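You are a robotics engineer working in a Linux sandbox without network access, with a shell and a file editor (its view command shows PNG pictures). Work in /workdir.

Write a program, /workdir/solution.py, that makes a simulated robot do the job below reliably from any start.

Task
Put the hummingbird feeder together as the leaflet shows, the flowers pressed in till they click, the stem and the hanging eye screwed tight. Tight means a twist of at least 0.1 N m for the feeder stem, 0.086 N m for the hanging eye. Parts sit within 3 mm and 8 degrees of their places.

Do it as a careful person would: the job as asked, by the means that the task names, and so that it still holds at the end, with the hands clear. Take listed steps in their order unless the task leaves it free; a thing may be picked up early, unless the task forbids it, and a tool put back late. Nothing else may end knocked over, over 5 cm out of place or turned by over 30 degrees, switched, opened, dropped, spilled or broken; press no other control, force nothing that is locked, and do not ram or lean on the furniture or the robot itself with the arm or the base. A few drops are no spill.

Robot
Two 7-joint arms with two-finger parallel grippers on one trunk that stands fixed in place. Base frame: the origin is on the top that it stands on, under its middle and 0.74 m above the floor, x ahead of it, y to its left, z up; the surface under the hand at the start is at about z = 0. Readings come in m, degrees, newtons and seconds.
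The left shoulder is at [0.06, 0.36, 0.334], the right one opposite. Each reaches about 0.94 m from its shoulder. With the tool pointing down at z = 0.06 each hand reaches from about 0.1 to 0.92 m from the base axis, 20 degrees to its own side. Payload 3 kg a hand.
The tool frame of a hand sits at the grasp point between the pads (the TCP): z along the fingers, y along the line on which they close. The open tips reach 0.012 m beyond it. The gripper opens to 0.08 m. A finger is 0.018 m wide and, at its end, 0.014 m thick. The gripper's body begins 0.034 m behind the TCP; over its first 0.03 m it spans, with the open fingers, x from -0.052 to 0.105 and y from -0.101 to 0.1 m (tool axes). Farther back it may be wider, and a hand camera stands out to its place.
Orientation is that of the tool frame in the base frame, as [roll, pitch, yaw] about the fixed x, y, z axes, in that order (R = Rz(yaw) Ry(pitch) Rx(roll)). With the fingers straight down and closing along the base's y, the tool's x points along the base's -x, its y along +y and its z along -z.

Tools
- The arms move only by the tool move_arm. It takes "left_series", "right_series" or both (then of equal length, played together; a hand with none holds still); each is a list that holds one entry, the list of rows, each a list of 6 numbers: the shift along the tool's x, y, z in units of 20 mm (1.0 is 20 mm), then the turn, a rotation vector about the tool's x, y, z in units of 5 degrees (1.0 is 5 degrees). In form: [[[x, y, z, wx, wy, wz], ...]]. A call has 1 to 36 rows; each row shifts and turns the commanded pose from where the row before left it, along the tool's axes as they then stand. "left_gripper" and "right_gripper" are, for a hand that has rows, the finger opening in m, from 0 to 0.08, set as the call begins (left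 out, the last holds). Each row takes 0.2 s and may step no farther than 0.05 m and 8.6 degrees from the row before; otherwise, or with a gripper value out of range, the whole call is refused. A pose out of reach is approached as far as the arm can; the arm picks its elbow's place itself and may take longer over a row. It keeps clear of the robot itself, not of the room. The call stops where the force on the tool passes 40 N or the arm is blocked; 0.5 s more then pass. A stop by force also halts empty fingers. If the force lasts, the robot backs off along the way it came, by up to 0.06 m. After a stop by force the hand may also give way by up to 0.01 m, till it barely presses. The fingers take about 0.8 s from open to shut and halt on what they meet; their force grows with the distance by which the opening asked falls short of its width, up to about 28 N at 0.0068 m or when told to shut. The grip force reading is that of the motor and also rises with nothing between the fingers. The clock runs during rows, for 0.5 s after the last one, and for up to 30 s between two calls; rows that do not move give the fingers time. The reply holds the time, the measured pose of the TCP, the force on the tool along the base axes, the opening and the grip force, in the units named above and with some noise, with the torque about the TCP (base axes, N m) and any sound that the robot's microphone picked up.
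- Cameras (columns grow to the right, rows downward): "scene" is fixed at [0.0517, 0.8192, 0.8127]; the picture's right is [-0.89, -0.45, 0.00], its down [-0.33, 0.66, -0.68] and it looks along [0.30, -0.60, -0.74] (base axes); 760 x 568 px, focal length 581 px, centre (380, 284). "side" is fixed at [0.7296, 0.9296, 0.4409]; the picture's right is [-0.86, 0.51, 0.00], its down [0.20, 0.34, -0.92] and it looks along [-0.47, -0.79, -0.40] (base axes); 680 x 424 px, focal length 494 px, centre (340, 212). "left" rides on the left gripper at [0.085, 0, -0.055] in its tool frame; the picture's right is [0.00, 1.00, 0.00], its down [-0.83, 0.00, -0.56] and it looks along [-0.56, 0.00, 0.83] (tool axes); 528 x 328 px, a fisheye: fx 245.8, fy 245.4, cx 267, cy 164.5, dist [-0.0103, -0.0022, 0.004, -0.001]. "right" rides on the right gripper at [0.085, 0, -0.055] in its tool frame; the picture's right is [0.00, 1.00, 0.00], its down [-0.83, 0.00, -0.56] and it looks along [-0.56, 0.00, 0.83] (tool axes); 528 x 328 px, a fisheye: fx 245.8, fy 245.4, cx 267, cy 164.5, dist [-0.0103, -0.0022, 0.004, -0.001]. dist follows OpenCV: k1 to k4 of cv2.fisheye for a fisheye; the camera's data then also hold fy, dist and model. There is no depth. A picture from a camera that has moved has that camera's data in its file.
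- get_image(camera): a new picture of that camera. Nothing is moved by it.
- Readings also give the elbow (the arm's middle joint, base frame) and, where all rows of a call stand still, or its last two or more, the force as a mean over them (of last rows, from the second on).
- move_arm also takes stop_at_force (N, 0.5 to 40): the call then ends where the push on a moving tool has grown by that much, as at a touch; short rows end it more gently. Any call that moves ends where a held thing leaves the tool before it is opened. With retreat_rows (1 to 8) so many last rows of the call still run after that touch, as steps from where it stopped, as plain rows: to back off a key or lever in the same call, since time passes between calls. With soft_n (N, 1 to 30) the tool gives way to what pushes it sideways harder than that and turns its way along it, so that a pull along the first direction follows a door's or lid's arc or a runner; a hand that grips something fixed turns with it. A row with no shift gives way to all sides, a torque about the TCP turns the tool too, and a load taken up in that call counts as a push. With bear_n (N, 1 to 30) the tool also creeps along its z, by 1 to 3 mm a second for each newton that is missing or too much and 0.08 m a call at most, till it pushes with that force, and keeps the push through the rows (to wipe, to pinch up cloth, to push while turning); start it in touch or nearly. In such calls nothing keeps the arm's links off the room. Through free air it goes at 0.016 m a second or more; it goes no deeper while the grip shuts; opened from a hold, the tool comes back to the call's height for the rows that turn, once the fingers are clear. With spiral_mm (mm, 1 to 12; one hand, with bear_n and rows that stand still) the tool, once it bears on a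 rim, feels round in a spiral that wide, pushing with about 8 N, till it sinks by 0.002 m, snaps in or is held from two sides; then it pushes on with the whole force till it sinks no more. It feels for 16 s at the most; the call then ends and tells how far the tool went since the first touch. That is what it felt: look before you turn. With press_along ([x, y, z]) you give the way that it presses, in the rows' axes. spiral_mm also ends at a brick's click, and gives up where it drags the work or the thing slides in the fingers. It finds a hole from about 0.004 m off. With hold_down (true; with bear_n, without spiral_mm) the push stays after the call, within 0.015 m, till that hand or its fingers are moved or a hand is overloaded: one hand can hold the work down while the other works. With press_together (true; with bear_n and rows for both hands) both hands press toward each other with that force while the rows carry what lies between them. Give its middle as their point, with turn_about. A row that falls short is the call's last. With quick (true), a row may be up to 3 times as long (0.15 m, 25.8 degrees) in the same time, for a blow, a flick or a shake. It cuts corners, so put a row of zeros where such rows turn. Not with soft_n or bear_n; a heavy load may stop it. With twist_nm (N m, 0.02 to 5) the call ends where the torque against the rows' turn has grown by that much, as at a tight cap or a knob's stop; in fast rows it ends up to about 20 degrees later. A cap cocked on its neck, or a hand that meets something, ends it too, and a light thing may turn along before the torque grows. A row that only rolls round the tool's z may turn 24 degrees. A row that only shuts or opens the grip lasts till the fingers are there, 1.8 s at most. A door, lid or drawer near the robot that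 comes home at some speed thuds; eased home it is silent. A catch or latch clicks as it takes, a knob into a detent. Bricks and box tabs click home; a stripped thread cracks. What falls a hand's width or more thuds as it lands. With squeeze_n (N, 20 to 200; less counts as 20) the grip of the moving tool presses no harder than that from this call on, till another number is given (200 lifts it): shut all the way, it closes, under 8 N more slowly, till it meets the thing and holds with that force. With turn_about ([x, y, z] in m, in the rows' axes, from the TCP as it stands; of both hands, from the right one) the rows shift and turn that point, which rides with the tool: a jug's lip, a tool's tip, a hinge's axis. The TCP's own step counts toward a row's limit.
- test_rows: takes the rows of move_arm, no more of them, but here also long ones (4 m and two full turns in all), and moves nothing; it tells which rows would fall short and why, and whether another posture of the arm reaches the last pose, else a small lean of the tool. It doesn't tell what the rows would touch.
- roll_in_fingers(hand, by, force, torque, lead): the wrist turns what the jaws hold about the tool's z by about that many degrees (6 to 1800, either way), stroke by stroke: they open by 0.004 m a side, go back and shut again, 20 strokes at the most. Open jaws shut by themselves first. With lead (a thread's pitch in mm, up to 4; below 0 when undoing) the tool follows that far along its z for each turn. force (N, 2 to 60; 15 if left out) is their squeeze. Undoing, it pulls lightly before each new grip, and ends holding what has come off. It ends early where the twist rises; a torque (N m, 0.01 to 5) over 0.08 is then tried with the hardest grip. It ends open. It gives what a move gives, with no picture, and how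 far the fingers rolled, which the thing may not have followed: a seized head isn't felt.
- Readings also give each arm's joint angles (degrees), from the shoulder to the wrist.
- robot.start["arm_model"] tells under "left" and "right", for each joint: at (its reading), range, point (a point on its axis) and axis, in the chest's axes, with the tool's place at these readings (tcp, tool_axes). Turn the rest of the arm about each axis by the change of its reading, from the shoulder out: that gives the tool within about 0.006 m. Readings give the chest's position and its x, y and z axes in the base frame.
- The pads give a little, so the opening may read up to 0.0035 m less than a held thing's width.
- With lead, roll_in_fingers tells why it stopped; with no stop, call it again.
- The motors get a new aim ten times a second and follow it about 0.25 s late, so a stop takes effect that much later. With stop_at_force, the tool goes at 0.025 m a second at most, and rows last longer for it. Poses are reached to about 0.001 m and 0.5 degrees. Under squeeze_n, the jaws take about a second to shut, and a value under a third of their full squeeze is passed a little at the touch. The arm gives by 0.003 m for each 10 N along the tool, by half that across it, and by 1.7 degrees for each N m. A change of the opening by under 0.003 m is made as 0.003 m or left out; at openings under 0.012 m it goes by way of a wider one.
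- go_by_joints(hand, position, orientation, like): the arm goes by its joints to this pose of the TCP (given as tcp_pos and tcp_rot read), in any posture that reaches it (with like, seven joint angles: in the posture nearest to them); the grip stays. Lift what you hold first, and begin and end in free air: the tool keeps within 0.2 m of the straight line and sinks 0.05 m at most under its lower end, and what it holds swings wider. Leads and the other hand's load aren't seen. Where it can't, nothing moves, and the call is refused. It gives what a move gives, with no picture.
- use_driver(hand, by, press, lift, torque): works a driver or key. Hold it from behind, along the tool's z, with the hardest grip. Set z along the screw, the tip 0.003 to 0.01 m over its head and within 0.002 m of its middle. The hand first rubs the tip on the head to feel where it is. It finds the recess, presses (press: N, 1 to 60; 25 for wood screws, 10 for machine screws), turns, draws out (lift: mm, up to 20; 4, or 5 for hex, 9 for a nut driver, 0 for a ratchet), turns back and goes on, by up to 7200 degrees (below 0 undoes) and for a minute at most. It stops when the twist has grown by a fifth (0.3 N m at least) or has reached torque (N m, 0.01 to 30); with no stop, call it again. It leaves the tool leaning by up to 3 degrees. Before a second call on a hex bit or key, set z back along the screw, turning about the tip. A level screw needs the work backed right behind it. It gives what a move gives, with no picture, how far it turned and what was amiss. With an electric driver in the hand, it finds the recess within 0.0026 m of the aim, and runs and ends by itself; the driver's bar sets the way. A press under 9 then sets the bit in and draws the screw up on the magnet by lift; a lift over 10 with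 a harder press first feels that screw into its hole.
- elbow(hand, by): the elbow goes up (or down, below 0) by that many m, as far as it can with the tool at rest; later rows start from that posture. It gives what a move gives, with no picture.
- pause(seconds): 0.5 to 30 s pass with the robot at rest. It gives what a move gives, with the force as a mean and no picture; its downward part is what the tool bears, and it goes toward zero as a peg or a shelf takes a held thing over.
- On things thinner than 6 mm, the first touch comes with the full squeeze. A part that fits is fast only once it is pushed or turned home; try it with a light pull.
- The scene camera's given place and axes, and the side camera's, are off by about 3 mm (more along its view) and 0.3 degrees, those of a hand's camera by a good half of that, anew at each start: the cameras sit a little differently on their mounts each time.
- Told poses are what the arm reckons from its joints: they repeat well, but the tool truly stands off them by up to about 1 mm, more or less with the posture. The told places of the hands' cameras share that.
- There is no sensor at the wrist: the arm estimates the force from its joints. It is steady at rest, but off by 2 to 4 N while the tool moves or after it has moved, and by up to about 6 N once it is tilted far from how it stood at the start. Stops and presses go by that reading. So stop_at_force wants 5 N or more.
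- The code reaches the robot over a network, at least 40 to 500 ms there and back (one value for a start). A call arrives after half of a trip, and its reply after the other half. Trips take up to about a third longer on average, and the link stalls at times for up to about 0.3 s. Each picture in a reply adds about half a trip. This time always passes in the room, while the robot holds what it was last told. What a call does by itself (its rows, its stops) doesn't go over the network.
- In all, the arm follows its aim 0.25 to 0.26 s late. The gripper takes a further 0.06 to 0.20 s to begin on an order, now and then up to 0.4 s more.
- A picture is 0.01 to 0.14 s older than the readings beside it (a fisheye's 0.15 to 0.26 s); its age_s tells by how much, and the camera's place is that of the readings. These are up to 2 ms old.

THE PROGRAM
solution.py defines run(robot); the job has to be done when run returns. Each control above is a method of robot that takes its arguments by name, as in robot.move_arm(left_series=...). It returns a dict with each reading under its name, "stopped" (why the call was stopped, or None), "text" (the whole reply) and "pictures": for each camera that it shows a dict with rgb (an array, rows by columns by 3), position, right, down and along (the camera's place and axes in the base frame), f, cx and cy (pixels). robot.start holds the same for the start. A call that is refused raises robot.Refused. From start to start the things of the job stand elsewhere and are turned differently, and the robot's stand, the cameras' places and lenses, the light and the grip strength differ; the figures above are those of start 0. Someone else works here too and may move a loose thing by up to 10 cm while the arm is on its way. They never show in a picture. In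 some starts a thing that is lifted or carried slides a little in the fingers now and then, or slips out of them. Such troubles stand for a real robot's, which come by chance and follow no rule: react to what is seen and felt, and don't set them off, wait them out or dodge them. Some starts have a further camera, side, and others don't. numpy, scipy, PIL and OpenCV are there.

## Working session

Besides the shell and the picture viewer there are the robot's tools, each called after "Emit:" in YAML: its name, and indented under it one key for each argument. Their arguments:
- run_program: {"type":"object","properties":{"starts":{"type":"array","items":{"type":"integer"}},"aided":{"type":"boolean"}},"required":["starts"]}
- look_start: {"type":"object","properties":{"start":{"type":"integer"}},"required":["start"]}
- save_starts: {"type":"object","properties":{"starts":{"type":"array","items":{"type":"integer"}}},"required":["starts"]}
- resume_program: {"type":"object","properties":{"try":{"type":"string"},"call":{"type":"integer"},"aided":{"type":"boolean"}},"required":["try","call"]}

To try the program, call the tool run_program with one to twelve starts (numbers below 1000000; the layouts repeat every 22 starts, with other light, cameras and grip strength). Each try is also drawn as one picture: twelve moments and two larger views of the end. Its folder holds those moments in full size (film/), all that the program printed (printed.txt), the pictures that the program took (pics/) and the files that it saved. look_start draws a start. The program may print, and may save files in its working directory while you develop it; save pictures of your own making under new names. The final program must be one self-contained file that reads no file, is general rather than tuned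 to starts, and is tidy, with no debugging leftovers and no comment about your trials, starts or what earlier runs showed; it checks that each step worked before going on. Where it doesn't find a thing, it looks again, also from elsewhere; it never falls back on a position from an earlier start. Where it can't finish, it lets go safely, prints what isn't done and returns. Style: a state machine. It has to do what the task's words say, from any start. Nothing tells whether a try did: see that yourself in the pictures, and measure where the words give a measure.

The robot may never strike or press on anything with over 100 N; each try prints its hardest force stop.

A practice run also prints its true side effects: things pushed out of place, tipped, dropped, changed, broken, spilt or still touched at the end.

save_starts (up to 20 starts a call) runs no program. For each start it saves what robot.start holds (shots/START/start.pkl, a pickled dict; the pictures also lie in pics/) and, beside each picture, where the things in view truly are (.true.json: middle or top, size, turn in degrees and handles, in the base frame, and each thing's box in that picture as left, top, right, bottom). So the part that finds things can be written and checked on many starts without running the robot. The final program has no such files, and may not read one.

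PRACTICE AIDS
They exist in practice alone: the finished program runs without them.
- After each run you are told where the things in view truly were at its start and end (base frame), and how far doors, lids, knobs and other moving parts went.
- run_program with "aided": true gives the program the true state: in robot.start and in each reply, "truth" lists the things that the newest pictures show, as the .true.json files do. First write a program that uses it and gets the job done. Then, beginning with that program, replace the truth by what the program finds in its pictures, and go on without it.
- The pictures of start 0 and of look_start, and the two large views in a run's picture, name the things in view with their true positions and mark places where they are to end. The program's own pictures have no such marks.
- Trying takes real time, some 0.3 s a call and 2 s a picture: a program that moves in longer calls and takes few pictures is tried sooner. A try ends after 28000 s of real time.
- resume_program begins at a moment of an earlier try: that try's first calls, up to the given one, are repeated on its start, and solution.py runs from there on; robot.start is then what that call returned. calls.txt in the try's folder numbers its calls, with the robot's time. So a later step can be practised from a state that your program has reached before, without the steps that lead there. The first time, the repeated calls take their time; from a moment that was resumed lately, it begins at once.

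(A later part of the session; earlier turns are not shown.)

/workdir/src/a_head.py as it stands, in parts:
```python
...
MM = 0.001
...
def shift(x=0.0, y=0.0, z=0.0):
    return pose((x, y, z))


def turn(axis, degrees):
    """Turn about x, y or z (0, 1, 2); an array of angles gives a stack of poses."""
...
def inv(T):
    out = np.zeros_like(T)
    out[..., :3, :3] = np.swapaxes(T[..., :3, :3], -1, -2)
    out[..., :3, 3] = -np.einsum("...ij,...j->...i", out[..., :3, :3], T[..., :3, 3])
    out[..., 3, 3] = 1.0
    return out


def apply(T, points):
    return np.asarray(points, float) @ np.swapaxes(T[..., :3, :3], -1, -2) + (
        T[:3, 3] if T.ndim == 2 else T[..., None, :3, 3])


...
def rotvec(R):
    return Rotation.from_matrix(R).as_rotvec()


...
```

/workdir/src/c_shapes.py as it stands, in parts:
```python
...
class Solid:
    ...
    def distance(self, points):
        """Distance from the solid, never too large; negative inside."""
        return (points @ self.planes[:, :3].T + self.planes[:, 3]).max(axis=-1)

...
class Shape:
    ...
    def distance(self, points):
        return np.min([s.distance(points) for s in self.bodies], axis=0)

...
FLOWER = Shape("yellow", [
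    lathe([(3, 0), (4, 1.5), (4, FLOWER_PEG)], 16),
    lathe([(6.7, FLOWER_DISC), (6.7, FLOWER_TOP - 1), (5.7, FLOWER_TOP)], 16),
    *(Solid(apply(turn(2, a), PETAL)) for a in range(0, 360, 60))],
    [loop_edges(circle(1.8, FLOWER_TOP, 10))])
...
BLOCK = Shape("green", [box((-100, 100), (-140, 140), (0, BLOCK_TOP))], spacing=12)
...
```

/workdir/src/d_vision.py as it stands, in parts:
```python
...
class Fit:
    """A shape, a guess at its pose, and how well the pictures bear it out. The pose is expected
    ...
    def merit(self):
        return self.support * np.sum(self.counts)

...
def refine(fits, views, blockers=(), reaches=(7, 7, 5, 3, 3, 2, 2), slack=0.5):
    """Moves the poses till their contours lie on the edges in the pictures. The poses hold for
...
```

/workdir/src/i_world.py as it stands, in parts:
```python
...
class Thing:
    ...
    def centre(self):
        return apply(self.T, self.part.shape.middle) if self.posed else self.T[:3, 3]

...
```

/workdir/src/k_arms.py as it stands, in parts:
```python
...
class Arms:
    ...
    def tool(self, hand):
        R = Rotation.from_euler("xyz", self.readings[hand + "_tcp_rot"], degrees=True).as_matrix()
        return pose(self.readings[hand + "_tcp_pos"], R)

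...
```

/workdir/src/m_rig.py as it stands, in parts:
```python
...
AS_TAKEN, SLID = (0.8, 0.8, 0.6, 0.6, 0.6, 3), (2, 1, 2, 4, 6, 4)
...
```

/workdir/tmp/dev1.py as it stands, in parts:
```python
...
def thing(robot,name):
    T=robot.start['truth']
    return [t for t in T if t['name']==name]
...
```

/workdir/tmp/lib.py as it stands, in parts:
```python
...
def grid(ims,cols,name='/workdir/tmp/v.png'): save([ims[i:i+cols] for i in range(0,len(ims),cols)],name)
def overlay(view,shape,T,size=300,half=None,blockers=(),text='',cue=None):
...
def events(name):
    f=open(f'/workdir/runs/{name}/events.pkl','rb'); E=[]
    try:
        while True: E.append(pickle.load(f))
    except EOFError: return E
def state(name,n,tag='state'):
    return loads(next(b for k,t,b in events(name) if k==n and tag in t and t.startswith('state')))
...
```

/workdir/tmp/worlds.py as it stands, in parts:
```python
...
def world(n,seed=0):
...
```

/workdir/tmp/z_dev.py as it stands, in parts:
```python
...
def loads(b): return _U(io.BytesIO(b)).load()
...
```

View /workdir/tmp/v.png

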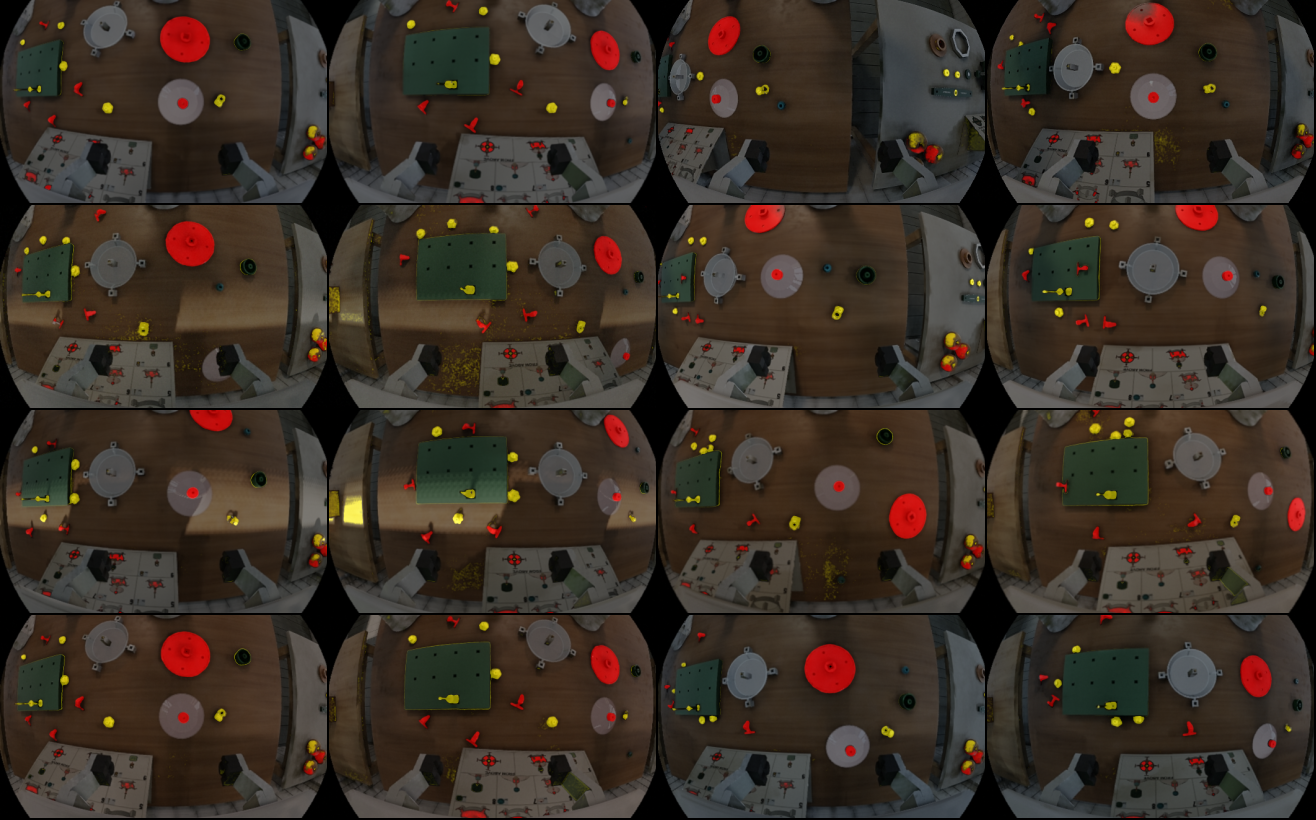

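```bash
cd /workdir/runs/029_start28; grep -v "  fit\|TRUE\|CHOOSE -> INSPECT\|RELEASE -> CHECK\|INSERT -> REL\|RECOVER ->\|SURVEY ->" log.txt | cut -c1-200 | sed -n '12,200p' | head -120
```

```text
[137 198s] ALIGN -> INSERT  cpu 1
[144 205s] CHECK -> CHOOSE  cpu 0
[153 220s] INSPECT SETBACK the left arm has no way for its next move 
[153 220s] INSPECT SETBACK the left arm has no way for its next move 
[175 248s]   survey [(' cover', 473, 651), (' guard', 384, 402), ('r stem', 407, -119), ('perch', 369, -294), ('flower', 178, -191), ('flower', 487, 274), ('flower', 168, -74), ('flower', 216, -118), 
[181 266s] INSPECT -> FETCH ('perch', array([ 0.37, -0.29,  0.03]), 'tilt 10') cpu 2
[190 278s] FETCH -> ALIGN right cpu 1
[203 294s] ALIGN -> INSERT  cpu 1
[210 300s] CHECK -> CHOOSE  cpu 0
[219 315s] INSPECT -> FETCH ('feeder cover', array([0.47, 0.65, 0.01]), 'tilt 0') cpu 1
[228 326s] FETCH -> ALIGN left cpu 1
[241 342s] ALIGN -> INSERT  cpu 1
[248 349s] CHECK -> CHOOSE  cpu 0
[257 364s] INSPECT -> FETCH ('feeding flower', array([ 0.21, -0.08,  0.01]), 'tilt 121') cpu 6
[266 385s] FETCH -> PUT_DOWN left cpu 6
[273 398s] PUT_DOWN -> INSPECT  cpu 0
[279 405s] INSPECT -> FETCH ('feeding flower', array([0.41, 0.63, 0.01]), 'tilt 123') cpu 1
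[288 423s] FETCH -> HAND_OVER left cpu 8
[305 447s] HAND_OVER -> ALIGN  cpu 4
[306 450s] REFUSED go_by_joints was refused: it found no way there; nothing moved right [  24.4   -6.4    1.5  132.4   89.7   58.6 -168.3] [ 57.  27.   4. 116.  -1.  41.  -9.]
[320 469s] ALIGN -> INSERT  cpu 2
[328 476s] CHECK -> CHOOSE  cpu 0
[337 488s] INSPECT SETBACK the feeding flower cannot be made out 
[366 523s]   survey [(' guard', 384, 402), ('r stem', 407, -118), ('flower', 178, -191), ('flower', 489, 275), ('flower', 216, -118), ('flower', 166, -74), ('flower', 655, -183), ('flower', 698, -181)
[372 540s] INSPECT -> CHOOSE ('hanging eye', array([0.49, 0.28, 0.01]), 'tilt 92') cpu 2
[381 556s] INSPECT -> FETCH ('feeding flower', array([ 0.17, -0.07,  0.01]), 'tilt 0') cpu 3
[388 570s] FETCH SETBACK the fingers missed the feeding flower 
[416 608s]   survey [(' guard', 384, 403), ('r stem', 408, -118), ('flower', 178, -192), ('flower', 489, 274), ('flower', 178, -28), ('flower', 217, -118), ('t moat', 206, 561), ('t moat', 686, 420)]
[422 624s] INSPECT -> FETCH ('feeding flower', array([ 0.18, -0.03,  0.01]), 'tilt 36') cpu 5
[435 654s] FETCH -> ALIGN left cpu 3
[450 675s] ALIGN -> INSERT  cpu 2
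[458 683s] CHECK -> CHOOSE  cpu 0
[473 709s] INSPECT -> CHOOSE ('hanging eye', array([0.49, 0.28, 0.01]), 'tilt 91') cpu 3
[483 728s] INSPECT -> FETCH ('feeding flower', array([ 0.22, -0.12,  0.01]), 'tilt 0') cpu 3
[492 744s] FETCH -> ALIGN left cpu 2
[504 756s] ALIGN -> INSERT  cpu 1
[512 763s] CHECK -> CHOOSE  cpu 0
[522 781s] INSPECT -> FETCH ('feeding flower', array([ 0.18, -0.19,  0.01]), 'tilt 0') cpu 2
[532 796s] FETCH -> ALIGN left cpu 3
[547 819s] ALIGN -> INSERT  cpu 2
[606 882s] INSERT SETBACK the feeding flower does not go into its place 
[611 888s] REFUSED go_by_joints was refused: it found no way there; nothing moved left [ -19.6   16.5   66.4  149.6  146.9  -26.7 -121.8] [-29.  -1.  37. 140.  67.  33. -75.]
[611 888s] REFUSED go_by_joints was refused: it found no way there; nothing moved left [ -19.6   16.5   66.4  149.6  146.9  -26.7 -121.8] [-23.  -1.  37. 139.  81.  13. -84.]
[621 904s] CHOOSE -> ALIGN  cpu 0
[624 913s] REFUSED go_by_joints was refused: it found no way there; nothing moved left [-18.5  -1.9  25.4 139.2  72.4  33.4 -83. ] [ -10.   14.   54.  148.  157.  -26. -137.]
[624 913s] REFUSED go_by_joints was refused: it found no way there; nothing moved left [-18.5  -1.9  25.4 139.2  72.4  33.4 -83. ] [ -10.   14.   54.  148.  157.  -26. -137.]
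[626 917s] REFUSED go_by_joints was refused: it found no way there; nothing moved left [-11.5  -2.   33.9 139.2 105.4  13.6 -97.6] [ -10.   14.   54.  148.  157.  -26. -137.]
[626 917s] REFUSED go_by_joints was refused: it found no way there; nothing moved left [-11.5  -2.   33.9 139.2 105.4  13.6 -97.6] [ -10.   14.   54.  148.  157.  -26. -137.]
[626 917s] ALIGN SETBACK the left arm has no way for its next move 
[626 917s] REFUSED go_by_joints was refused: it found no way there; nothing moved left [-11.5  -2.   33.9 139.2 105.4  13.6 -97.6] [  -8.   15.   52.  147.  157.  -27. -177.]
[627 919s] REFUSED go_by_joints was refused: it found no way there; nothing moved left [-11.5 -14.9  32.1 141.7  80.2  19.8 -68.3] [  -8.   15.   52.  147.  157.  -27. -177.]
[628 920s] REFUSED go_by_joints was refused: it found no way there; nothing moved left [-14.7 -24.   30.5 138.3  63.1  30.2 -49.3] [  -8.   15.   52.  147.  157.  -27. -177.]
[630 925s] REFUSED go_by_joints was refused: it found no way there; nothing moved left [ -10.1   -6.3   35.5  132.4  101.2   12.1 -103.5] [  -8.   15.   52.  147.  157.  -27. -177.]
[630 925s] ALIGN SETBACK the left arm has no way for its next move 
[640 939s] CHOOSE -> ALIGN  cpu 0
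[657 966s] ALIGN -> INSERT  cpu 2
[700 1010s] CHECK -> CHOOSE  cpu 0
[710 1028s] INSPECT -> FETCH ('feeder stem', array([ 0.41, -0.12,  0.05]), 'tilt 0') cpu 1
[722 1046s] FETCH -> ALIGN left cpu 1
[735 1061s] ALIGN -> INSERT  cpu 1
[736 1062s] INSERT -> START_THREAD  cpu 0
[746 1072s] START_THREAD -> RELEASE  cpu 0
[749 1075s] RELEASE -> SCREW  cpu 0
[810 1160s] SCREW -> TIGHTEN  cpu 2
[828 1181s] TIGHTEN -> SCREW  cpu 1
[845 1202s] SCREW -> TIGHTEN  cpu 1
[871 1230s] TIGHTEN -> CHECK_SCREW  cpu 1
[877 1238s] CHECK_SCREW -> CHOOSE  cpu 1
[885 1252s] INSPECT -> FETCH ('rain guard', array([0.38, 0.4 , 0.04]), 'tilt 0') cpu 1
[894 1264s] FETCH -> ALIGN left cpu 1
[908 1280s] ALIGN -> INSERT  cpu 1
[915 1290s] CHECK -> CHOOSE  cpu 0
[915 1290s] CHOOSE SETBACK no bead is to be seen 
[947 1330s]   survey [('flower', 487, 274), ('flower', 643, -186), ('flower', 611, -169), ('bead', 683, 422), ('t moat', 207, 562)]
[955 1351s] INSPECT SETBACK the bead cannot be made out 
[982 1387s]   survey [('flower', 489, 274), ('flower', 728, -197), ('flower', 693, -179), ('t moat', 206, 560), ('t moat', 686, 418)]
[982 1387s] CHOOSE SETBACK no bead is to be seen 
[1008 1425s]   survey [('flower', 489, 274), ('flower', 606, -164), ('flower', 643, -194), ('t moat', 207, 561), ('t moat', 686, 421)]
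[1008 1425s] CHOOSE SETBACK no bead is to be seen 
[1035 1466s]   survey [('flower', 489, 274), ('t moat', 209, 560)]
[1035 1466s] CHOOSE SETBACK no bead is to be seen 
[1062 1504s]   survey [('flower', 487, 275), ('flower', 659, -183), ('flower', 618, -177), ('flower', 703, -185), ('t moat', 206, 562), ('t moat', 688, 421)]
[1062 1504s] CHOOSE SETBACK no bead is to be seen 
[1090 1547s]   survey [('flower', 488, 274), ('flower', 719, -197), ('t moat', 206, 560), ('t moat', 686, 420)]
[1090 1547s] CHOOSE SETBACK no bead is to be seen 
[1116 1585s]   survey [('flower', 489, 273), ('flower', 626, -173), ('t moat', 208, 560), ('t moat', 689, 419)]
[1116 1585s] CHOOSE SETBACK no bead is to be seen 
[1143 1622s]   survey [('flower', 488, 274), ('t moat', 208, 560), ('t moat', 688, 419)]
[1143 1622s] CHOOSE SETBACK no bead is to be seen 
[1170 1660s]   survey [('flower', 487, 274), ('flower', 656, -183), ('flower', 703, -186), ('flower', 619, -177), ('t moat', 207, 562), ('t moat', 688, 420)]
[1170 1660s] CHOOSE SETBACK no bead is to be seen 
[1198 1703s]   survey [('flower', 489, 275), ('flower', 719, -207), ('t moat', 206, 560), ('t moat', 686, 418)]
[1198 1703s] CHOOSE SETBACK no bead is to be seen 
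[1225 1743s]   survey [('flower', 489, 274), ('flower', 610, -165), ('flower', 643, -176), ('t moat', 207, 560), ('t moat', 685, 420)]
[1225 1743s] CHOOSE SETBACK no bead is to be seen 
[1252 1780s]   survey [('flower', 489, 274), ('t moat', 209, 561), ('t moat', 687, 419)]
[1252 1780s] CHOOSE SETBACK no bead is to be seen 
[1279 1815s]   survey [('flower', 489, 273), ('flower', 657, -180), ('flower', 614, -171), ('flower', 699, -181), ('bead', 682, 420), ('t moat', 208, 562)]
[1286 1829s] INSPECT SETBACK the bead cannot be made out 
[1313 1866s]   survey [('flower', 488, 274), ('flower', 727, -200), ('flower', 679, -172), ('t moat', 206, 560), ('t moat', 686, 420)]
[1313 1866s] CHOOSE SETBACK no bead is to be seen 
[1340 1904s]   survey [('flower', 489, 274), ('flower', 658, -182), ('flower', 611, -169), ('flower', 708, -202), ('t moat', 207, 561), ('t moat', 685, 420)]
[1340 1904s] CHOOSE SETBACK no bead is to be seen 
[1367 1942s]   survey [('flower', 489, 275), ('t moat', 209, 560), ('t moat', 688, 420)]
[1367 1942s] CHOOSE SETBACK no bead is to be seen 
[1394 1977s]   survey [('flower', 489, 274), ('flower', 655, -182), ('flower', 696, -180), ('flower', 620, -175), ('bead', 681, 420), ('t moat', 207, 561)]
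[1402 1997s] INSPECT SETBACK the bead cannot be made out 
[1429 2034s]   survey [('flower', 489, 274), ('flower', 717, -190), ('t moat', 207, 562), ('t moat', 687, 420)]
[1429 2034s] CHOOSE SETBACK no bead is to be seen 
[1434 2047s] FINISH -> DONE  cpu 0
```

```bash
cd /workdir; export OMP_NUM_THREADS=1 OPENBLAS_NUM_THREADS=1; cat src/f_plan.py; cat tmp/fake.py
```

```text
# --------------------------------------------------------------------------------------------
# Postures and ways
# --------------------------------------------------------------------------------------------

TRAVEL_GAP = 0.02


def between(A, B, step=0.02, turn_step=8.0):
    """The poses along the straight way from A to B, without A."""
    distance, degrees = gap_between(A, B)
    count = int(max(distance / step, degrees / turn_step)) + 1
    return [blend(A, B, k / count) for k in range(1, count + 1)]


def posture_cost(joints):
    """Low for postures that are far from the joints' limits and from a flip of the wrist."""
    return (0.002 * np.maximum(25 - joint_margin(joints), 0) ** 2
            + 0.003 * np.maximum(20 - joints[..., 5], 0) ** 2
            + 0.006 * np.abs(joints[..., 2]) + 0.003 * np.abs(joints[..., 4])
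            + 0.02 * np.maximum(np.abs(joints[..., 4]) - 100, 0)
            + 0.01 * np.maximum(np.abs(joints[..., 0]) - 90, 0))


class Reach:
    """The posture in which the arm starts on a straight way, and what it costs."""

    def __init__(self, joints, cost):
        self.joints, self.cost = joints, cost


def find_reach(space, now, start, ends, opening, load=None, extra_cost=None, least=0.004):
    """A posture at the start pose, in free air, from which the tool can go straight through the
    end poses. None if there is none."""
    options = postures(space.hand, start)
    if not len(options):
        return None
    cost = posture_cost(options) + 0.003 * np.abs(options - now).max(axis=1)
    if extra_cost:
        cost += extra_cost(options)
    order = np.argsort(cost)[:60]
    options, cost = options[order], cost[order]
    gap = space.arm_gap(options, opening, load)
    crowding = space.crowding(np.linspace(options, (options + now) / 2, 3)).max(axis=0)
    cost += np.where(gap > least, 20 * np.maximum(0.03 - gap, 0) + crowding, np.inf)
    poses = [T for A, B in zip([start] + ends, ends) for T in between(A, B, 0.03, 15)]
    for _ in range(4):
        best = np.argmin(cost)
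        if np.isinf(cost[best]):
            break
        if not poses:
            return Reach(options[best], cost[best])
        track = follow(space.hand, options[best], poses)
        if track is not None and space.arm_gap(track, opening, whole=False).min() > 0.004:
            return Reach(options[best], cost[best] + posture_cost(track).max())
        cost[np.abs(options - options[best]).max(axis=1) < 15] = np.inf
    return None


def find_route(space, start, goal, opening, load=None, refused=()):
    """Postures that lead from start to goal in free air, the goal last, without the legs that
    the robot has refused. None if there are none."""
    hand, random = space.hand, np.random.default_rng(0)
    ends = np.array([start, goal])
    end_gaps = space.arm_gap(ends, opening, load)

    def free(a, b):
        count = int(np.abs(b - a).max() / 2.5) + 2
        steps = np.linspace(a, b, count)
        near = np.abs(steps[:, None] - ends).max(axis=2)
        needed = np.minimum(TRAVEL_GAP, (end_gaps - 0.003 + 0.001 * near).min(axis=1))
        return not is_refused(a, b) and all(
            (space.arm_gap(steps[k::4], opening, load) > needed[k::4]).all()
            for k in (2, 0, 1, 3) if k < count)

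    def is_refused(a, b):
        return any(np.abs(leg - pair).max() < 15 for leg in refused for pair in ([a, b], [b, a]))

    def raised(joints):
        T = tool_pose(hand, joints)
        track = follow(hand, joints, [moved(T, UP * z) for z in np.arange(0.03, 0.31, 0.03)])
        return [] if track is None else [q for q in track[2::3] if elbow_is_up(q)]

    if free(start, goal):
        return [goal]
    trees = [[[end]] + [[end, q] for q in raised(end) if free(end, q)] for end in ends]
    pairs = sorted(((a, b) for a in trees[0] for b in trees[1]), key=lambda p: len(p[0] + p[1]))
    way = next((a + b[::-1] for a, b in pairs if free(a[-1], b[-1])), None)
    for attempt in range(300):
        if way:
            break
        side = attempt % 2
        aim = np.clip((start + goal) / 2 + random.normal(0, 25 + attempt / 6, 7),
                      JOINT_RANGE[:, 0] + 10, JOINT_RANGE[:, 1] - 10)
        branch = min(trees[side], key=lambda path: np.linalg.norm(path[-1] - aim))
        aim = branch[-1] + (aim - branch[-1]) * min(1, 40 / np.abs(aim - branch[-1]).max())
        if elbow_is_up(aim) and aim[5] > 0 and free(branch[-1], aim):
            trees[side].append(branch + [aim])
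            other = min(trees[1 - side], key=lambda path: np.linalg.norm(path[-1] - aim))
            if free(aim, other[-1]):
                way = (branch + [aim] + other[::-1])[::1 - 2 * side]
    if not way:
        return None
    route, at = [], 0
    while at < len(way) - 1:
        at = next((k for k in range(len(way) - 1, at + 1, -1) if free(way[at], way[k])), at + 1)
        route.append(way[at])
    return route


def short_legs(hand, start, goal):
    """Cuts a move of the joints into legs on which the tool strays little from a straight line."""
    points = tool_pose(hand, np.linspace(start, goal, 11))[:, :3, 3]
    stray = np.linalg.norm(points - np.linspace(points[0], points[-1], 11), axis=1).max()
    if stray < 0.12 and min(points[0, 2], points[-1, 2]) - points[:, 2].min() < 0.03:
        return [goal]
    middle = (start + goal) / 2
    return short_legs(hand, start, middle) + short_legs(hand, middle, goal)


def viewing_pose(point, distance, yaw, slant):
    """The tool pose whose camera sees the point from that far, on a line that leans from the
    vertical by slant and runs along yaw. The tool stays nearer to upright than that line."""
    off_centre = np.clip(0.5 * (slant - CAMERA_SLANT), -14, 14)
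    R = turn(2, yaw) @ turn(1, CAMERA_SLANT + off_centre - slant) @ DOWN
    line = (turn(2, yaw) @ turn(1, -slant))[:3, 2]
    return moved(R, point + distance * line - apply(R, CAMERA_MOUNT[:3, 3]))


def find_view(space, now, point, choices, screens, penalty=None, extra_cost=None):
    """A posture from which the camera sees the point past the screens (shape, pose). The choices
    are (distance, slant, cost); penalty rates the camera's place."""
    options = []
    for distance, slant, cost in choices:
        for yaw in range(0, 360, 20):
            T = viewing_pose(point, distance, yaw, slant)
            eye = apply(T, CAMERA_MOUNT[:3, 3])
            options.append((cost + (penalty(eye) if penalty else 0), T, eye))
    best = None
    for cost, T, eye in sorted(options, key=lambda option: option[0]):
        if np.isinf(cost) or (best and cost + 0.3 > best.cost):
            break
        sight = as_balls(np.linspace(eye, point, 50), 0.0)
        clear = min(shape_gap(sight, FIXTURES + screens), ball_gap(sight, space.other_arm))
        if clear < 0 or space.room_gap(carried(T, PALM_BALLS)) < TRAVEL_GAP:
            continue
        cost += 60 * max(0.012 - clear, 0)
        reach = find_reach(space, now, T, [], WIDE_OPEN, None, extra_cost, least=0.015)
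        if reach and (best is None or reach.cost + cost < best.cost):
            best = Reach(reach.joints, reach.cost + cost)
    return best
class Fake:
    """kinematics-only stand-in for the robot"""
    class Refused(Exception): pass
    def __init__(s,readings):
        s.q={h:np.array(readings[h+'_joint angles'],float) for h in HANDS}; s.gap={h:readings[h+'_finger_gap'] for h in HANDS}; s.t=0; s.pic=start(0)['pictures']; s.width={h:0 for h in HANDS}
    def reply(s,**k):
        r=dict(t=s.t,stopped=None,text='',pictures={},**k)
        for h in HANDS:
            T=tool_pose(h,s.q[h]); r.update({h+'_tcp_pos':T[:3,3].tolist(),h+'_tcp_rot':roll_pitch_yaw(T),h+'_ft_force':[0,0,0],h+'_wrist_torque':[0,0,0],h+'_finger_gap':s.gap[h],h+'_gripper_force':0,h+'_joint angles':s.q[h].tolist()})
        return r
    def pause(s,seconds): s.t+=seconds; return s.reply()
    def get_image(s,camera): return dict(pictures=s.pic)
    def go_by_joints(s,hand,position,orientation,like): s.t+=0.8+np.abs(s.q[hand]-like).max()/40; s.q[hand]=np.array(like); return s.reply()
    def move_arm(s,**k):
        for h in HANDS:
            if h+'_series' in k:
                T=tool_pose(h,s.q[h]); P=[]; rows=k[h+'_series'][0]; assert len(rows)<=36
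                for r in rows:
                    r=np.array(r); T=T@nudge(np.r_[r[:3]*0.02,np.radians(r[3:]*5)]); P.append(T)
                tr=follow(h,s.q[h],P); s.t+=0.5+0.2*len(rows)
                if tr is None: print('FAKE: cannot follow',h,s.q[h].round())
                else: s.q[h]=tr[-1]
                if h+'_gripper' in k: s.gap[h]=max(k[h+'_gripper'],s.width[h])
        return s.reply()
def faked(job):
    job.arms.robot=Fake(job.arms.readings); Arms.call=_call; return job
```

```bash
cd /workdir/runs/029_start28; grep -n "^\(14[5-9]\|15[0-3]\) " moves.txt | cut -c1-150;  grep "^\(38[2-8]\) " -A1 moves.txt | cut -c1-170; grep "^\[\(38[1-8]\|54[0-7]\|65[0-7]\) " log.txt | cut -c1-250; grep "^\(54[6-9]\|55[0-6]\) " -A1 moves.txt | cut -c1-190
```

```text
140:145 go_by_joints left {} [343.   61.6 190.7] F [ 0.9 -2.4 -1.2] M [0.42 0.08 0.04] gap 80.0 0.1  
141:146 go_by_joints left {} [391.5 209.3 130.1] F [ 2.1 -2.4 -0.2] M [ 0.35  0.1  -0.07] gap 80.0 0.1  
142:147 go_by_joints left {} [419.2 366.  160.5] F [ 2.  -2.5 -0.4] M [ 0.25  0.03 -0.09] gap 80.0 0.0  
143:148 go_by_joints left {} [346.7 579.4 370.5] F [ 1.  -0.6 -2. ] M [ 0.14  0.05 -0.08] gap 80.0 0.1  
144:149 go_by_joints right {} [ 416.6 -277.6  240.4] F [-0.9  1.6 -0.8] M [-0.36 -0.07 -0.06] gap 79.6 0.1  
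145:150 go_by_joints right {} [ 416.2 -277.1  149.8] F [-0.6  1.5  0.6] M [-0.22 -0.1   0.24] gap 79.6 0.1  
146:151 pause  {'seconds': 0.5}  
147:153 go_by_joints right {} [ 347.1 -580.3  371. ] F [ 1.4  2.8 -1.1] M [-0.3   0.19  0.13] gap 79.6 0.1  
382 go_by_joints left {} [174.2 -83.5 186.2] F [ 2.2 -2.  -2. ] M [0.37 0.18 0.08] gap 80.0 0.0  
383 go_by_joints left {} [174.4 -83.7  97. ] F [ 0.9 -1.4  0.2] M [0.21 0.   0.02] gap 80.0 0.0  
384 pause  {'seconds': 0.5}  
386 move_arm left {'left_gripper': 0.0294} [168.9 -78.4  56.7] F [ 2.6 -2.1 -1.9] M [0.27 0.35 0.17] gap 29.6 0.1  
      off aim [0.41 0.08 0.06] [ 0.09 -0.06 -0.02]
387 move_arm left {'stop_at_force': 10} [165.2 -73.7  27. ] F [ 1.5 -0.7 -0.8] M [0.   0.34 0.01] gap 29.6 0.2  
      off aim [-0.33  0.18 -0.14] [ 0.01 -0.13 -0.02]
388 move_arm left {'squeeze_n': 200, 'left_gripper': 0.0} [165.4 -73.8  27.1] F [ 1.3 -0.4 -1. ] M [0.02 0.3  0.06] gap 0.0 26.0  
      off aim [-0.13  0.08 -0.04] [ 0.01 -0.13 -0.02]
[381 556s] INSPECT -> FETCH ('feeding flower', array([ 0.17, -0.07,  0.01]), 'tilt 0') cpu 3
[385 566s]   fit | FLOWER d[-0.51  0.58 -0.03] r[ 1.32 -0.93  0.37] sup[0.97 0.94 0.92] n[113 110 109]
[388 570s] FETCH SETBACK the fingers missed the feeding flower 
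[542 814s]   fit | FLOWER d[-0.26 -0.11 -1.01] r[-0.11  0.09  1.58] sup[0.8 0.2] n[51 13]
[542 814s]   fit | FLOWER d[ 1.17 -0.96 -2.26] r[-3.65 -1.24 -0.44] sup[0.83 0.25] n[54 19]
[542 814s]   fit | FLOWER d[ 0.08 -0.24 -1.33] r[-0.05  0.18  1.58] sup[0.81 0.26] n[52 18] | COVER d[ 0.32 -0.25  0.33] r[-0.09 -0.12  0.02] sup[0.82 0.77] n[163 191]
[546 817s]   fit | FLOWER d[ 0.17 -0.36 -1.42] r[-0.17 -0.03  1.5 ] sup[0.77 0.49] n[49 33]
[546 817s]   fit | FLOWER d[ 1.88 -0.78 -1.4 ] r[-2.4 -3.5  0. ] sup[0.8  0.59] n[51 41]
[546 817s]   fit | FLOWER d[ 0.8  -0.56 -1.9 ] r[-0.06  0.04  1.69] sup[0.78 0.35] n[50 24] | COVER d[0.41 0.08 0.02] r[-0.21 -0.34  0.01] sup[0.76 0.72] n[134 176]
[547 819s] ALIGN -> INSERT  cpu 2
[652 962s]   fit | FLOWER d[-0.5   0.05 -0.74] r[-0.23  0.54 -0.51] sup[0.58 0.42] n[38 37]
[652 962s]   fit | FLOWER d[-0.56 -0.72  0.09] r[-8.08  5.01 -4.68] sup[0.73 0.59] n[46 55]
[652 962s]   fit | FLOWER d[-0.16  0.52  0.46] r[-0.06  0.17 -0.83] sup[0.76 0.59] n[47 53] | COVER d[-0.63  1.46  0.15] r[-0.07  0.1   1.47] sup[0.83 0.72] n[134 139]
[656 964s]   fit | FLOWER d[-0.17  0.15  0.6 ] r[-0.28  0.05 -1.32] sup[0.67 0.46] n[40 35]
[656 964s]   fit | FLOWER d[ 0.39 -0.73  0.39] r[-8.33 -4.22  2.31] sup[0.81 0.42] n[52 34]
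[656 964s]   fit | FLOWER d[-0.21  0.44  0.85] r[-0.31 -0.02 -0.94] sup[0.67 0.47] n[42 36] | COVER d[ 0.1  -0.11  0.13] r[-0.06  0.07  0.22] sup[0.75 0.76] n[128 139]
[657 966s] ALIGN -> INSERT  cpu 2
547 move_arm left {} [275.6 188.1  73.6] F [ 3.4 -1.1 -1. ] M [0.23 0.39 0.02] gap 12.5 34.3  
      off aim [-0.09 -0.7   0.  ] [-0.14 -0.13 -0.  ]
548 move_arm left {'stop_at_force': 10} [275.9 188.3  69.2] F [ 3.  -0.5 -0.8] M [0.04 0.22 0.09] gap 12.5 34.0 stopped in row 1 (left hand): the force on the tool changed by as much {'stopp
549 move_arm left {} [275.8 188.2  69.2] F [ 1.3  0.1 13.2] M [0.05 0.19 0.09] gap 12.5 33.8  
      off aim [-0.1 -0.1  4. ] [ 0.16 -0.16 -0.  ]
550 move_arm left {} [275.9 188.3  69.2] F [ 3.1 -0.3 -0.6] M [0.03 0.24 0.09] gap 12.5 34.4  
      off aim [0.1 0.1 0. ] [-0.16  0.16  0.  ]
551 move_arm left {} [276.3 189.4  73.2] F [ 2.8 -2.2 -1.8] M [ 0.31  0.31 -0.22] gap 12.5 33.6  
      off aim [-0.52 -0.05 -0.4 ] [-0.14 -0.13 -0.  ]
552 move_arm left {'stop_at_force': 10} [276.2 189.5  69.1] F [ 3.5 -1.3  0.5] M [ 0.2   0.36 -0.02] gap 12.5 34.0 stopped in row 1 (left hand): the force on the tool changed by as much {'st
553 move_arm left {} [276.2 189.5  69.1] F [ 1.6 -1.1 14.3] M [ 0.25  0.35 -0.03] gap 12.5 33.6  
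      off aim [0. 0. 4.] [ 0.16 -0.16  0.1 ]
554 move_arm left {} [276.  189.1  69.1] F [ 3.4 -1.4 -0.6] M [0.2  0.29 0.02] gap 12.5 34.1  
      off aim [-0.2 -0.4  0. ] [ 0.47  0.16 -0.  ]
555 move_arm left {} [276.3 190.4  73.8] F [ 1.9 -0.4 -1.9] M [0.11 0.23 0.06] gap 12.5 33.5  
      off aim [0.61 0.31 0.2 ] [0.42 0.32 0.  ]
556 move_arm left {'stop_at_force': 10} [275.7 190.   68.9] F [ 2.3 -2.6  1.5] M [0.26 0.26 0.07] gap 12.5 34.1 stopped in row 1 (left hand): the force on the tool changed by as much {'stopp
557 move_arm left {} [275.8 190.1  68.9] F [ 1.  -2.1 14.6] M [0.28 0.26 0.03] gap 12.5 34.1  
```

```bash
cd /workdir; export OMP_NUM_THREADS=1 OPENBLAS_NUM_THREADS=1; python - <<'E'
exec(open('tmp/lib.py').read())
name='029_start28'
job=loads([b for k,t,b in events(name) if k==153 and t.startswith('state')][0]); print(job.thing.centre, job.thing.posed, BLOCK.distance(apply(inv(job.world.block),job.thing.centre[None])))
ims=[]
for k,t,b in events(name):
    if t=='fit' and k in (542,546,652,656):
        fits,views,bl=loads(b)
        if len(fits)==2:
            f=fits[0]
            for v in views[:2]: ims.append(overlay(v,f.shape,f.T,300,half=0.035*246/np.linalg.norm(v.eye-f.T[:3,3]),blockers=list(bl)+[(o.shape,o.T) for o in fits if o is not f],text=str(k)))
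grid(ims,4)
E
grep "^\(6[6-9][0-9]\) " runs/029_start28/moves.txt | cut -c1-100 | awk 'NR%4==1 || NR>30'
```

```text
[ 0.37 -0.29  0.03] False [-0.]
660 move_arm left {} [276.5 187.   67.6] F [ 2.6 -0.9  0.4] M [ 0.23  0.14 -0.05] gap 12.5 33.9  {'s
664 move_arm left {} [277.7 186.9  67.7] F [ 2.7 -2.1  0.9] M [0.14 0.24 0.1 ] gap 12.5 33.8  {'stop
668 move_arm left {} [275.2 188.   67.1] F [3.4 0.2 0.8] M [-0.05  0.33  0.1 ] gap 12.9 34.4  {'stop
672 move_arm left {} [275.5 187.3  67. ] F [ 1.6 -1.7 -0.7] M [ 0.26  0.19 -0.04] gap 12.5 34.2  {'s
676 move_arm left {} [275.8 186.   67.1] F [ 4.2 -1.1  0.2] M [0.22 0.46 0.15] gap 12.5 33.8  {'stop
680 move_arm left {} [276.6 185.2  67.3] F [ 2.3 -2.7  2.1] M [0.33 0.26 0.04] gap 12.5 34.1  {'stop
684 move_arm left {} [277.2 185.5  66.9] F [ 3.6 -0.8 -1.1] M [0.25 0.3  0.09] gap 12.5 34.4  {'stop
688 move_arm left {} [277.2 189.1  67. ] F [ 2.6 -1.1  1.2] M [ 0.18  0.32 -0.14] gap 12.9 34.1  {'s
690 move_arm left {'stop_at_force': 10} [275.  188.8  65.3] F [ 2.8 -2.2  0.5] M [0.25 0.28 0.15] ga
691 move_arm left {} [274.8 189.1  62.5] F [ 1.5 -0.7  3.6] M [0.11 0.28 0.11] gap 12.5 33.7  {'stop
692 move_arm left {} [275.8 187.4  59.8] F [ 3.7 -3.  15. ] M [0.14 0.45 0.08] gap 12.9 33.9  {'stop
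693 move_arm left {} [275.9 186.9  58.2] F [ 2.5  1.3 32.3] M [-0.11  0.42  0.11] gap 12.9 34.3  {'h
694 move_arm left {} [275.8 186.9  58.2] F [3.6 0.1 0.9] M [0.11 0.43 0.01] gap 12.9 34.0  {'stops s
695 move_arm left {'left_gripper': 0.0219} [275.8 186.9  58.3] F [2.7 0.3 0.5] M [ 0.07  0.17 -0.07]
696 move_arm left {} [272.7 181.5 103.7] F [ 3.2 -1.5 -3.5] M [0.43 0.41 0.1 ] gap 21.8 0.0  {'stops
697 move_arm left {'left_gripper': 0.08} [272.7 181.3 120.6] F [ 2.1 -1.6 -1.6] M [ 0.27  0.18 -0.13
698 pause  {'seconds': 0.5}  {'stops so far': '3, the hardest at 45 N'}
```

View /workdir/tmp/v.png

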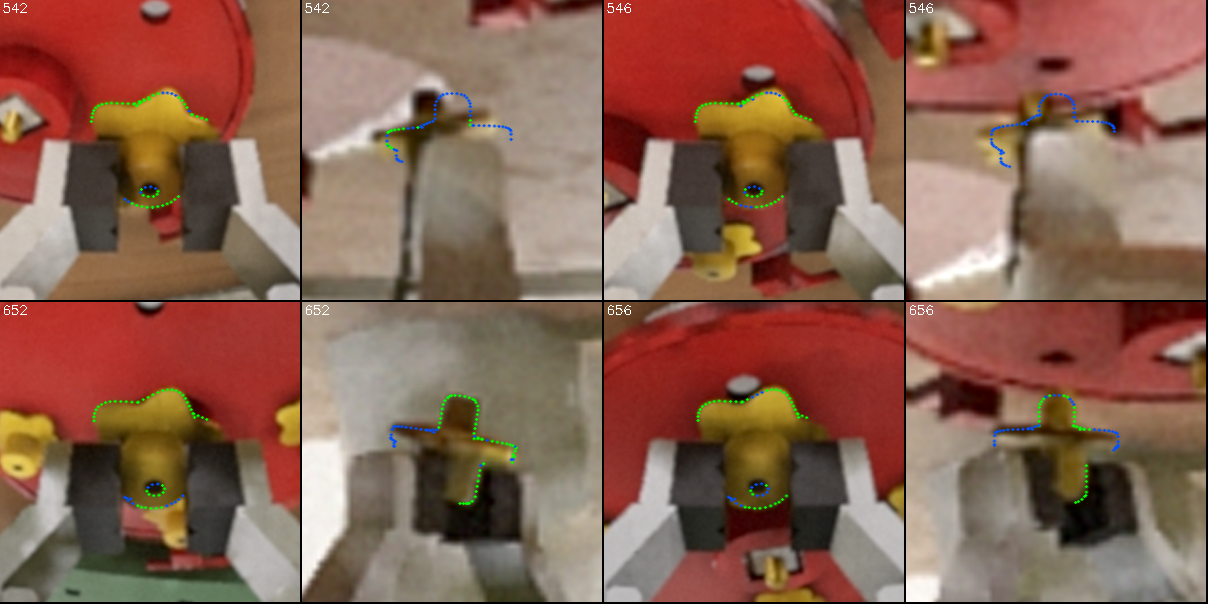

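```bash
cd /workdir; export OMP_NUM_THREADS=1 OPENBLAS_NUM_THREADS=1; sed -n 135,265p src/d_vision.py; grep "^\[\(52[2-9]\|53[0-9]\) " runs/029_start28/log.txt | cut -c1-200;  grep "^\(52[4-9]\|53[0-9]\|54[0-4]\) " runs/029_start28/moves.txt | cut -c1-130
```

```text
    drop = ndimage.correlate1d(profile, kernel, axis=1)[:, 5:-5]
    steps = steps[5:-5]
    best = np.argmax(np.minimum(drop, 0.9) * np.exp(-0.35 * (steps / reach) ** 2) + 0.05 * drop, 1)
    weight = ramp(drop[np.arange(len(best)), best], 0.15, 0.45)
    offset = steps[best]
    if reach <= 3:
        fine = np.arange(-2.5, 2.6, 0.25)
        for _ in range(2):
            colour = sample(view.rgb, uv[:, None] + (offset[:, None] + fine)[..., None]
                            * normal[:, None])
            change = np.linalg.norm(colour - colour[:, -3:].mean(axis=1, keepdims=True), axis=2)
            change = np.maximum.accumulate(change[:, ::-1], axis=1)
            contrast = np.maximum(change[:, -2], 1e-3)
            share = np.minimum(change / contrast[:, None], 1)
            offset = offset + np.clip(share.sum(axis=1) * 0.25 - 2.625, -1, 1)
        weight = weight * ramp(contrast, 8, 30)
    return offset, weight, scale / 1e-4


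class Fit:
    """A shape, a guess at its pose, and how well the pictures bear it out. The pose is expected
    within sigma of the first guess: mm along, then degrees about, the given axes."""

    def __init__(self, shape, T, sigma=(20, 20, 20, 40, 40, 40), axes=np.eye(3), pivot=None):
        self.shape, self.T, self.guess = shape, T, T
        self.pivot = shape.middle if pivot is None else pivot
        self.stiffness = np.kron(np.eye(2), axes.T) / np.concatenate(
            [np.multiply(sigma[:3], MM), np.radians(sigma[3:])])[:, None]
        self.support, self.supports, self.counts = 0.0, [], []
        self.score, self.purities = -np.inf, []

    def merit(self):
        return self.support * np.sum(self.counts)

    def drift(self):
        return np.concatenate([apply(self.T, self.pivot) - apply(self.guess, self.pivot),
                               rotvec(self.T[:3, :3] @ self.guess[:3, :3].T)])

    def advance(self, step):
        pivot = apply(self.T, self.pivot)
        self.T = pose(pivot) @ nudge(step) @ pose(-pivot) @ self.T


def contour_rows(shape, T, view, blockers, reach):
    """Every visible contour point as a row: the point, its outward direction, the offset, weight
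    and scale of its edge, and whether it belongs to a hole."""
    rows = [np.zeros((0, 10))]
    for cue, points, outward in shape.contours(apply(inv(T), view.eye)):
        points, outward = apply(T, points), outward @ T[:3, :3].T
        seen = view.seen(points, blockers)
        if seen.any():
            points, outward = points[seen], outward[seen]
            rows.append(np.column_stack([points, outward,
                                         *measure_edges(view, cue, points, outward, reach),
                                         np.full(len(points), cue == "dark")]))
    return np.concatenate(rows)


def refine(fits, views, blockers=(), reaches=(7, 7, 5, 3, 3, 2, 2), slack=0.5):
    """Moves the poses till their contours lie on the edges in the pictures. The poses hold for
    the first view; the other cameras may be about slack mm off where they are thought to be.
    Blur may widen all outlines, and all holes, by a part of a pixel; that is estimated too."""
    first_view = 8 * len(fits)
    offsets = np.zeros((len(views), 3))
    stiffness = block_diag(*(block_diag(fit.stiffness, np.eye(2) / 0.3) for fit in fits),
                           np.eye(3) / 1e-6, np.eye(3 * len(views) - 3) / (slack * MM))
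    prior = stiffness.T @ stiffness
    for reach in reaches:
        blocks = []
        for f, fit in enumerate(fits):
            others = list(blockers) + [(other.shape, other.T) for other in fits if other is not fit]
            for v, view in enumerate(views):
                rows = contour_rows(fit.shape, fit.T, view.shifted(offsets[v]), others, reach)
                push, hole = rows[:, 3:6] * rows[:, 8:9], rows[:, 9:]
                J = np.zeros((len(rows), len(prior)))
                J[:, 8 * f:8 * f + 8] = np.hstack(
                    [push, np.cross(rows[:, :3] - apply(fit.T, fit.pivot), push), hole, 1 - hole])
                J[:, first_view + 3 * v:first_view + 3 * v + 3] = -push
                blocks.append(np.hstack([J, rows[:, 6:8], np.tile((f, v), (len(rows), 1))]))
        rows = np.concatenate(blocks)
        J, (offset, weight, of_fit, of_view) = rows[:, :-4], rows[:, -4:].T
        away = np.concatenate([*(np.append(fit.drift(), (0, 0)) for fit in fits), offsets.ravel()])
        step = np.zeros(len(prior))
        for _ in range(4):
            w = weight / (1 + ((offset - J @ step) / (0.25 * reach)) ** 2) / (0.4 * reach) ** 2
            step = np.linalg.solve(J.T @ (J * w[:, None]) + prior, J.T @ (w * offset) - prior @ away)
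        offsets += step[first_view:].reshape(-1, 3)
        good = (weight > 0.3) & (np.abs(offset - J @ step) < 1.0)
        for f, fit in enumerate(fits):
            fit.advance(step[8 * f:8 * f + 6])
            own = [(of_fit == f) & (of_view == v) for v in range(len(views))]
            fit.counts = np.array([good[rows].sum() for rows in own])
            fit.supports = fit.counts / (np.sum(own, axis=1) + 3)
            fit.support = fit.counts.sum() / (np.sum(own) + 3)
    return fits[0]


# --------------------------------------------------------------------------------------------
# The fingers in their own camera: they tell where that camera sits on its mount
# --------------------------------------------------------------------------------------------

CAMERA_SLANT = 34.25
CAMERA_MOUNT = shift(0.085, 0, -0.055) @ turn(1, -CAMERA_SLANT) @ turn(2, 90)
PAD_NEAR, PAD_FAR, PAD_BACK, PAD_TIP, PAD_THICK = 10.95, -8.05, -5.72, 7.88, 8.0


class Pads:
    """The edges of the dark finger pads that stand out in the hand's own picture."""

    middle = np.zeros(3)

    def __init__(self, opening):
        inner = opening / MM / 2
        outer = inner + PAD_THICK
        front = loop_edges([(PAD_NEAR, outer, PAD_BACK), (PAD_NEAR, outer, PAD_TIP),
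                            (PAD_NEAR, inner + 1, PAD_TIP)], (1, 0, 0), closed=False)
        back = loop_edges([(PAD_FAR, inner + 1, PAD_BACK), (PAD_FAR, outer, PAD_BACK),
                           (PAD_NEAR, outer, PAD_BACK)], (0, 0, -1), closed=False)
        edges = np.concatenate([front, back])
        self.edges = np.concatenate([edges, edges * (1, -1, 1)])

    def contours(self, eye):
        p, t, side, _ = np.moveaxis(self.edges, 1, 0)
        out = unit(np.cross(t, p - eye))
        return [("dark", p, out * np.sign(np.sum(out * side, axis=1))[:, None])]


def calibrate_camera(picture, opening):
    """The camera's pose in the tool frame, from a picture of the fingers."""
    view, pads = View(picture, CAMERA_MOUNT), Pads(opening)
    fits = [Fit(pads, np.eye(4), (2, 2, 2, 0.15, 0.15, 0.15)) for _ in range(9)]
[522 781s] INSPECT -> FETCH ('feeding flower', array([ 0.18, -0.19,  0.01]), 'tilt 0') cpu 2
[526 789s]   fit | FLOWER d[-0.21  0.69 -0.22] r[ 1.36  1.1  -0.29] sup[0.97 0.97 0.83] n[116 114 103]
[532 796s]   fit | FLOWER d[-0.49 -0.73  0.11] r[-0.24  0.11 -1.57] sup[0.44] n[26]
[532 796s]   fit | FLOWER d[-1.1  -0.56  1.1 ] r[ 0.88 -0.6  -1.64] sup[0.51] n[29]
[532 796s]   fit | FLOWER d[ 0.49 -1.2   2.03] r[ 1.97  8.03 -2.08] sup[0.55] n[34]
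[532 796s]   fit | FLOWER d[-0.37 -0.53  0.41] r[-0.84 -1.05  0.56] sup[0.12] n[10]
[532 796s]   fit | FLOWER d[-2.54 -0.05 -1.4 ] r[ 0.78 -3.01 -1.52] sup[0.53] n[29]
[532 796s]   fit | FLOWER d[ 1.91 -1.41  1.37] r[ 1.4  -1.   -1.15] sup[0.46] n[27]
[532 796s]   fit | FLOWER d[-3.85  0.25  0.25] r[ 0.79  0.78 -1.84] sup[0.5] n[28]
[532 796s]   fit | FLOWER d[ 1.28 -1.07 -0.16] r[ 0.05 -4.74 -0.8 ] sup[0.57] n[36]
[532 796s]   fit | FLOWER d[-2.95  0.   -0.16] r[ 1.12  4.   -2.4 ] sup[0.39] n[22]
[532 796s]   fit | FLOWER d[ 2.87 -1.68  2.49] r[ 0.43 -4.46 -0.89] sup[0.52] n[33]
[532 796s]   fit | FLOWER d[-0.33 -0.59  1.08] r[ 0.57  0.55 -1.88] sup[0.36] n[22]
[532 796s] FETCH -> ALIGN left cpu 3
524 go_by_joints left {} [ 188.7 -194.9   95.7] F [ 3.2 -0.4 -1.2] M [0.1  0.34 0.04] gap 80.0 0.0  
525 pause  {'seconds': 0.5}  
527 move_arm left {'left_gripper': 0.0294} [ 182.2 -193.8   55.8] F [ 3.2 -2.   0.2] M [0.34 0.33 0.02] gap 29.6 0.1  
528 move_arm left {'stop_at_force': 10} [ 176.8 -192.1   26.9] F [ 3.4 -0.3 -0.5] M [ 0.15  0.3  -0.01] gap 29.6 0.1  
529 move_arm left {'squeeze_n': 200, 'left_gripper': 0.0} [ 176.8 -192.1   27. ] F [ 3.6 -0.4 -0.4] M [0.15 0.33 0.  ] gap 12.9 34
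530 move_arm left {} [ 176.7 -191.3   97.1] F [ 1.4 -0.7 -1.3] M [ 0.03  0.32 -0.08] gap 12.9 33.8  
531 pause  {'seconds': 0.5}  
533 go_by_joints left {} [ 313.7 -199.8  235.9] F [ 3.7 -0.9 -1.3] M [-0.17  0.11 -0.26] gap 12.5 34.1  
534 go_by_joints left {} [587.6 331.3 219.1] F [ 2.4 -0.9 -1.6] M [ 0.06  0.21 -0.14] gap 12.5 33.7  
535 go_by_joints left {} [274.9 188.5 108.2] F [ 1.  -2.5 -0.9] M [0.42 0.13 0.16] gap 12.5 33.6  
536 go_by_joints right {} [ 301.5 -492.7  218.5] F [0.7 1.3 0.7] M [-0.02 -0.04  0.05] gap 79.6 0.2  
537 go_by_joints right {} [ 269.4 -139.9   75.3] F [-0.6 -0.7 -0.8] M [-0.09 -0.22  0.18] gap 79.6 0.0  
538 go_by_joints right {} [243.7   7.9 147.6] F [-2.   1.7  0.1] M [-0.26 -0.24 -0.15] gap 79.6 0.0  
539 move_arm left {} [275.2 188.3 108.2] F [ 1.4 -2.6 -0.8] M [0.43 0.18 0.13] gap 12.5 34.0  
540 pause  {'seconds': 0.5}  
543 move_arm left {} [276.  188.1  77.6] F [ 2.2 -1.   0. ] M [ 0.17  0.19 -0.17] gap 12.5 33.9  
544 pause  {'seconds': 0.5}  
```

```bash
cd /workdir; export OMP_NUM_THREADS=1 OPENBLAS_NUM_THREADS=1; cat > tmp/t34.py <<'E'
exec(open('tmp/lib.py').read())
name='029_start28'
E=events(name); ims=[]
for n in (532,542,546):
    fits,views,bl=loads(next(b for k,t,b in E if k==n and t=='fit'))
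    f=fits[0]; tool=views[0].camera@inv(state(name,532).arms.mount['left']); rel=inv(tool)@f.guess
    res=[]
    for x,z,d in product((-6,-3,0,3,6),(-3,0,3),(-20,-10,0,10,20)):
        g=refine([Fit(FLOWER,tool@shift(x*MM,0,z*MM)@turn(1,d)@rel,SLID,tool[:3,:3])],views,bl,slack=1.5); res.append(g)
    res.sort(key=lambda g:-g.merit())
    for g in res[:3]:
        D=inv(tool)@g.T@inv(rel); print(n,g.supports,g.counts,(apply(inv(tool)@g.T,FLOWER.middle)-apply(rel,FLOWER.middle))*1000,np.degrees(rotvec(D[:3,:3])))
    for T in (f.guess,res[0].T):
        for v in views: ims.append(overlay(v,FLOWER,T,300,half=0.03*246/np.linalg.norm(v.eye-f.T[:3,3]),blockers=bl,text=str(n)))
grid(ims,4)
E
python tmp/t34.py
```

```text
532 [0.59] [37] [ 2.71 -0.64 -0.85] [-1.7   9.52  0.44]
532 [0.57] [36] [ 1.54 -0.77  0.23] [-0.99  8.93  0.91]
532 [0.56] [35] [ 2.64 -0.82 -0.95] [-1.07  8.92  1.42]
542 [0.88 0.35] [56 28] [-1.91 -0.36  1.66] [  2.37 -11.09  -0.4 ]
542 [0.86 0.36] [55 27] [-1.47 -0.33  1.38] [  2.27 -10.72  -0.61]
542 [0.86 0.36] [54 28] [-1.7  -0.32  1.79] [ 2.19 -8.87 -0.76]
546 [0.82 0.65] [53 45] [-1.83 -0.36  2.6 ] [ 1.88 -2.39 -0.79]
546 [0.82 0.62] [53 43] [-2.22 -0.33  2.85] [ 1.73 -3.03 -1.  ]
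546 [0.8  0.61] [52 42] [-2.19 -0.31  2.97] [ 1.47 -1.31 -1.1 ]
```

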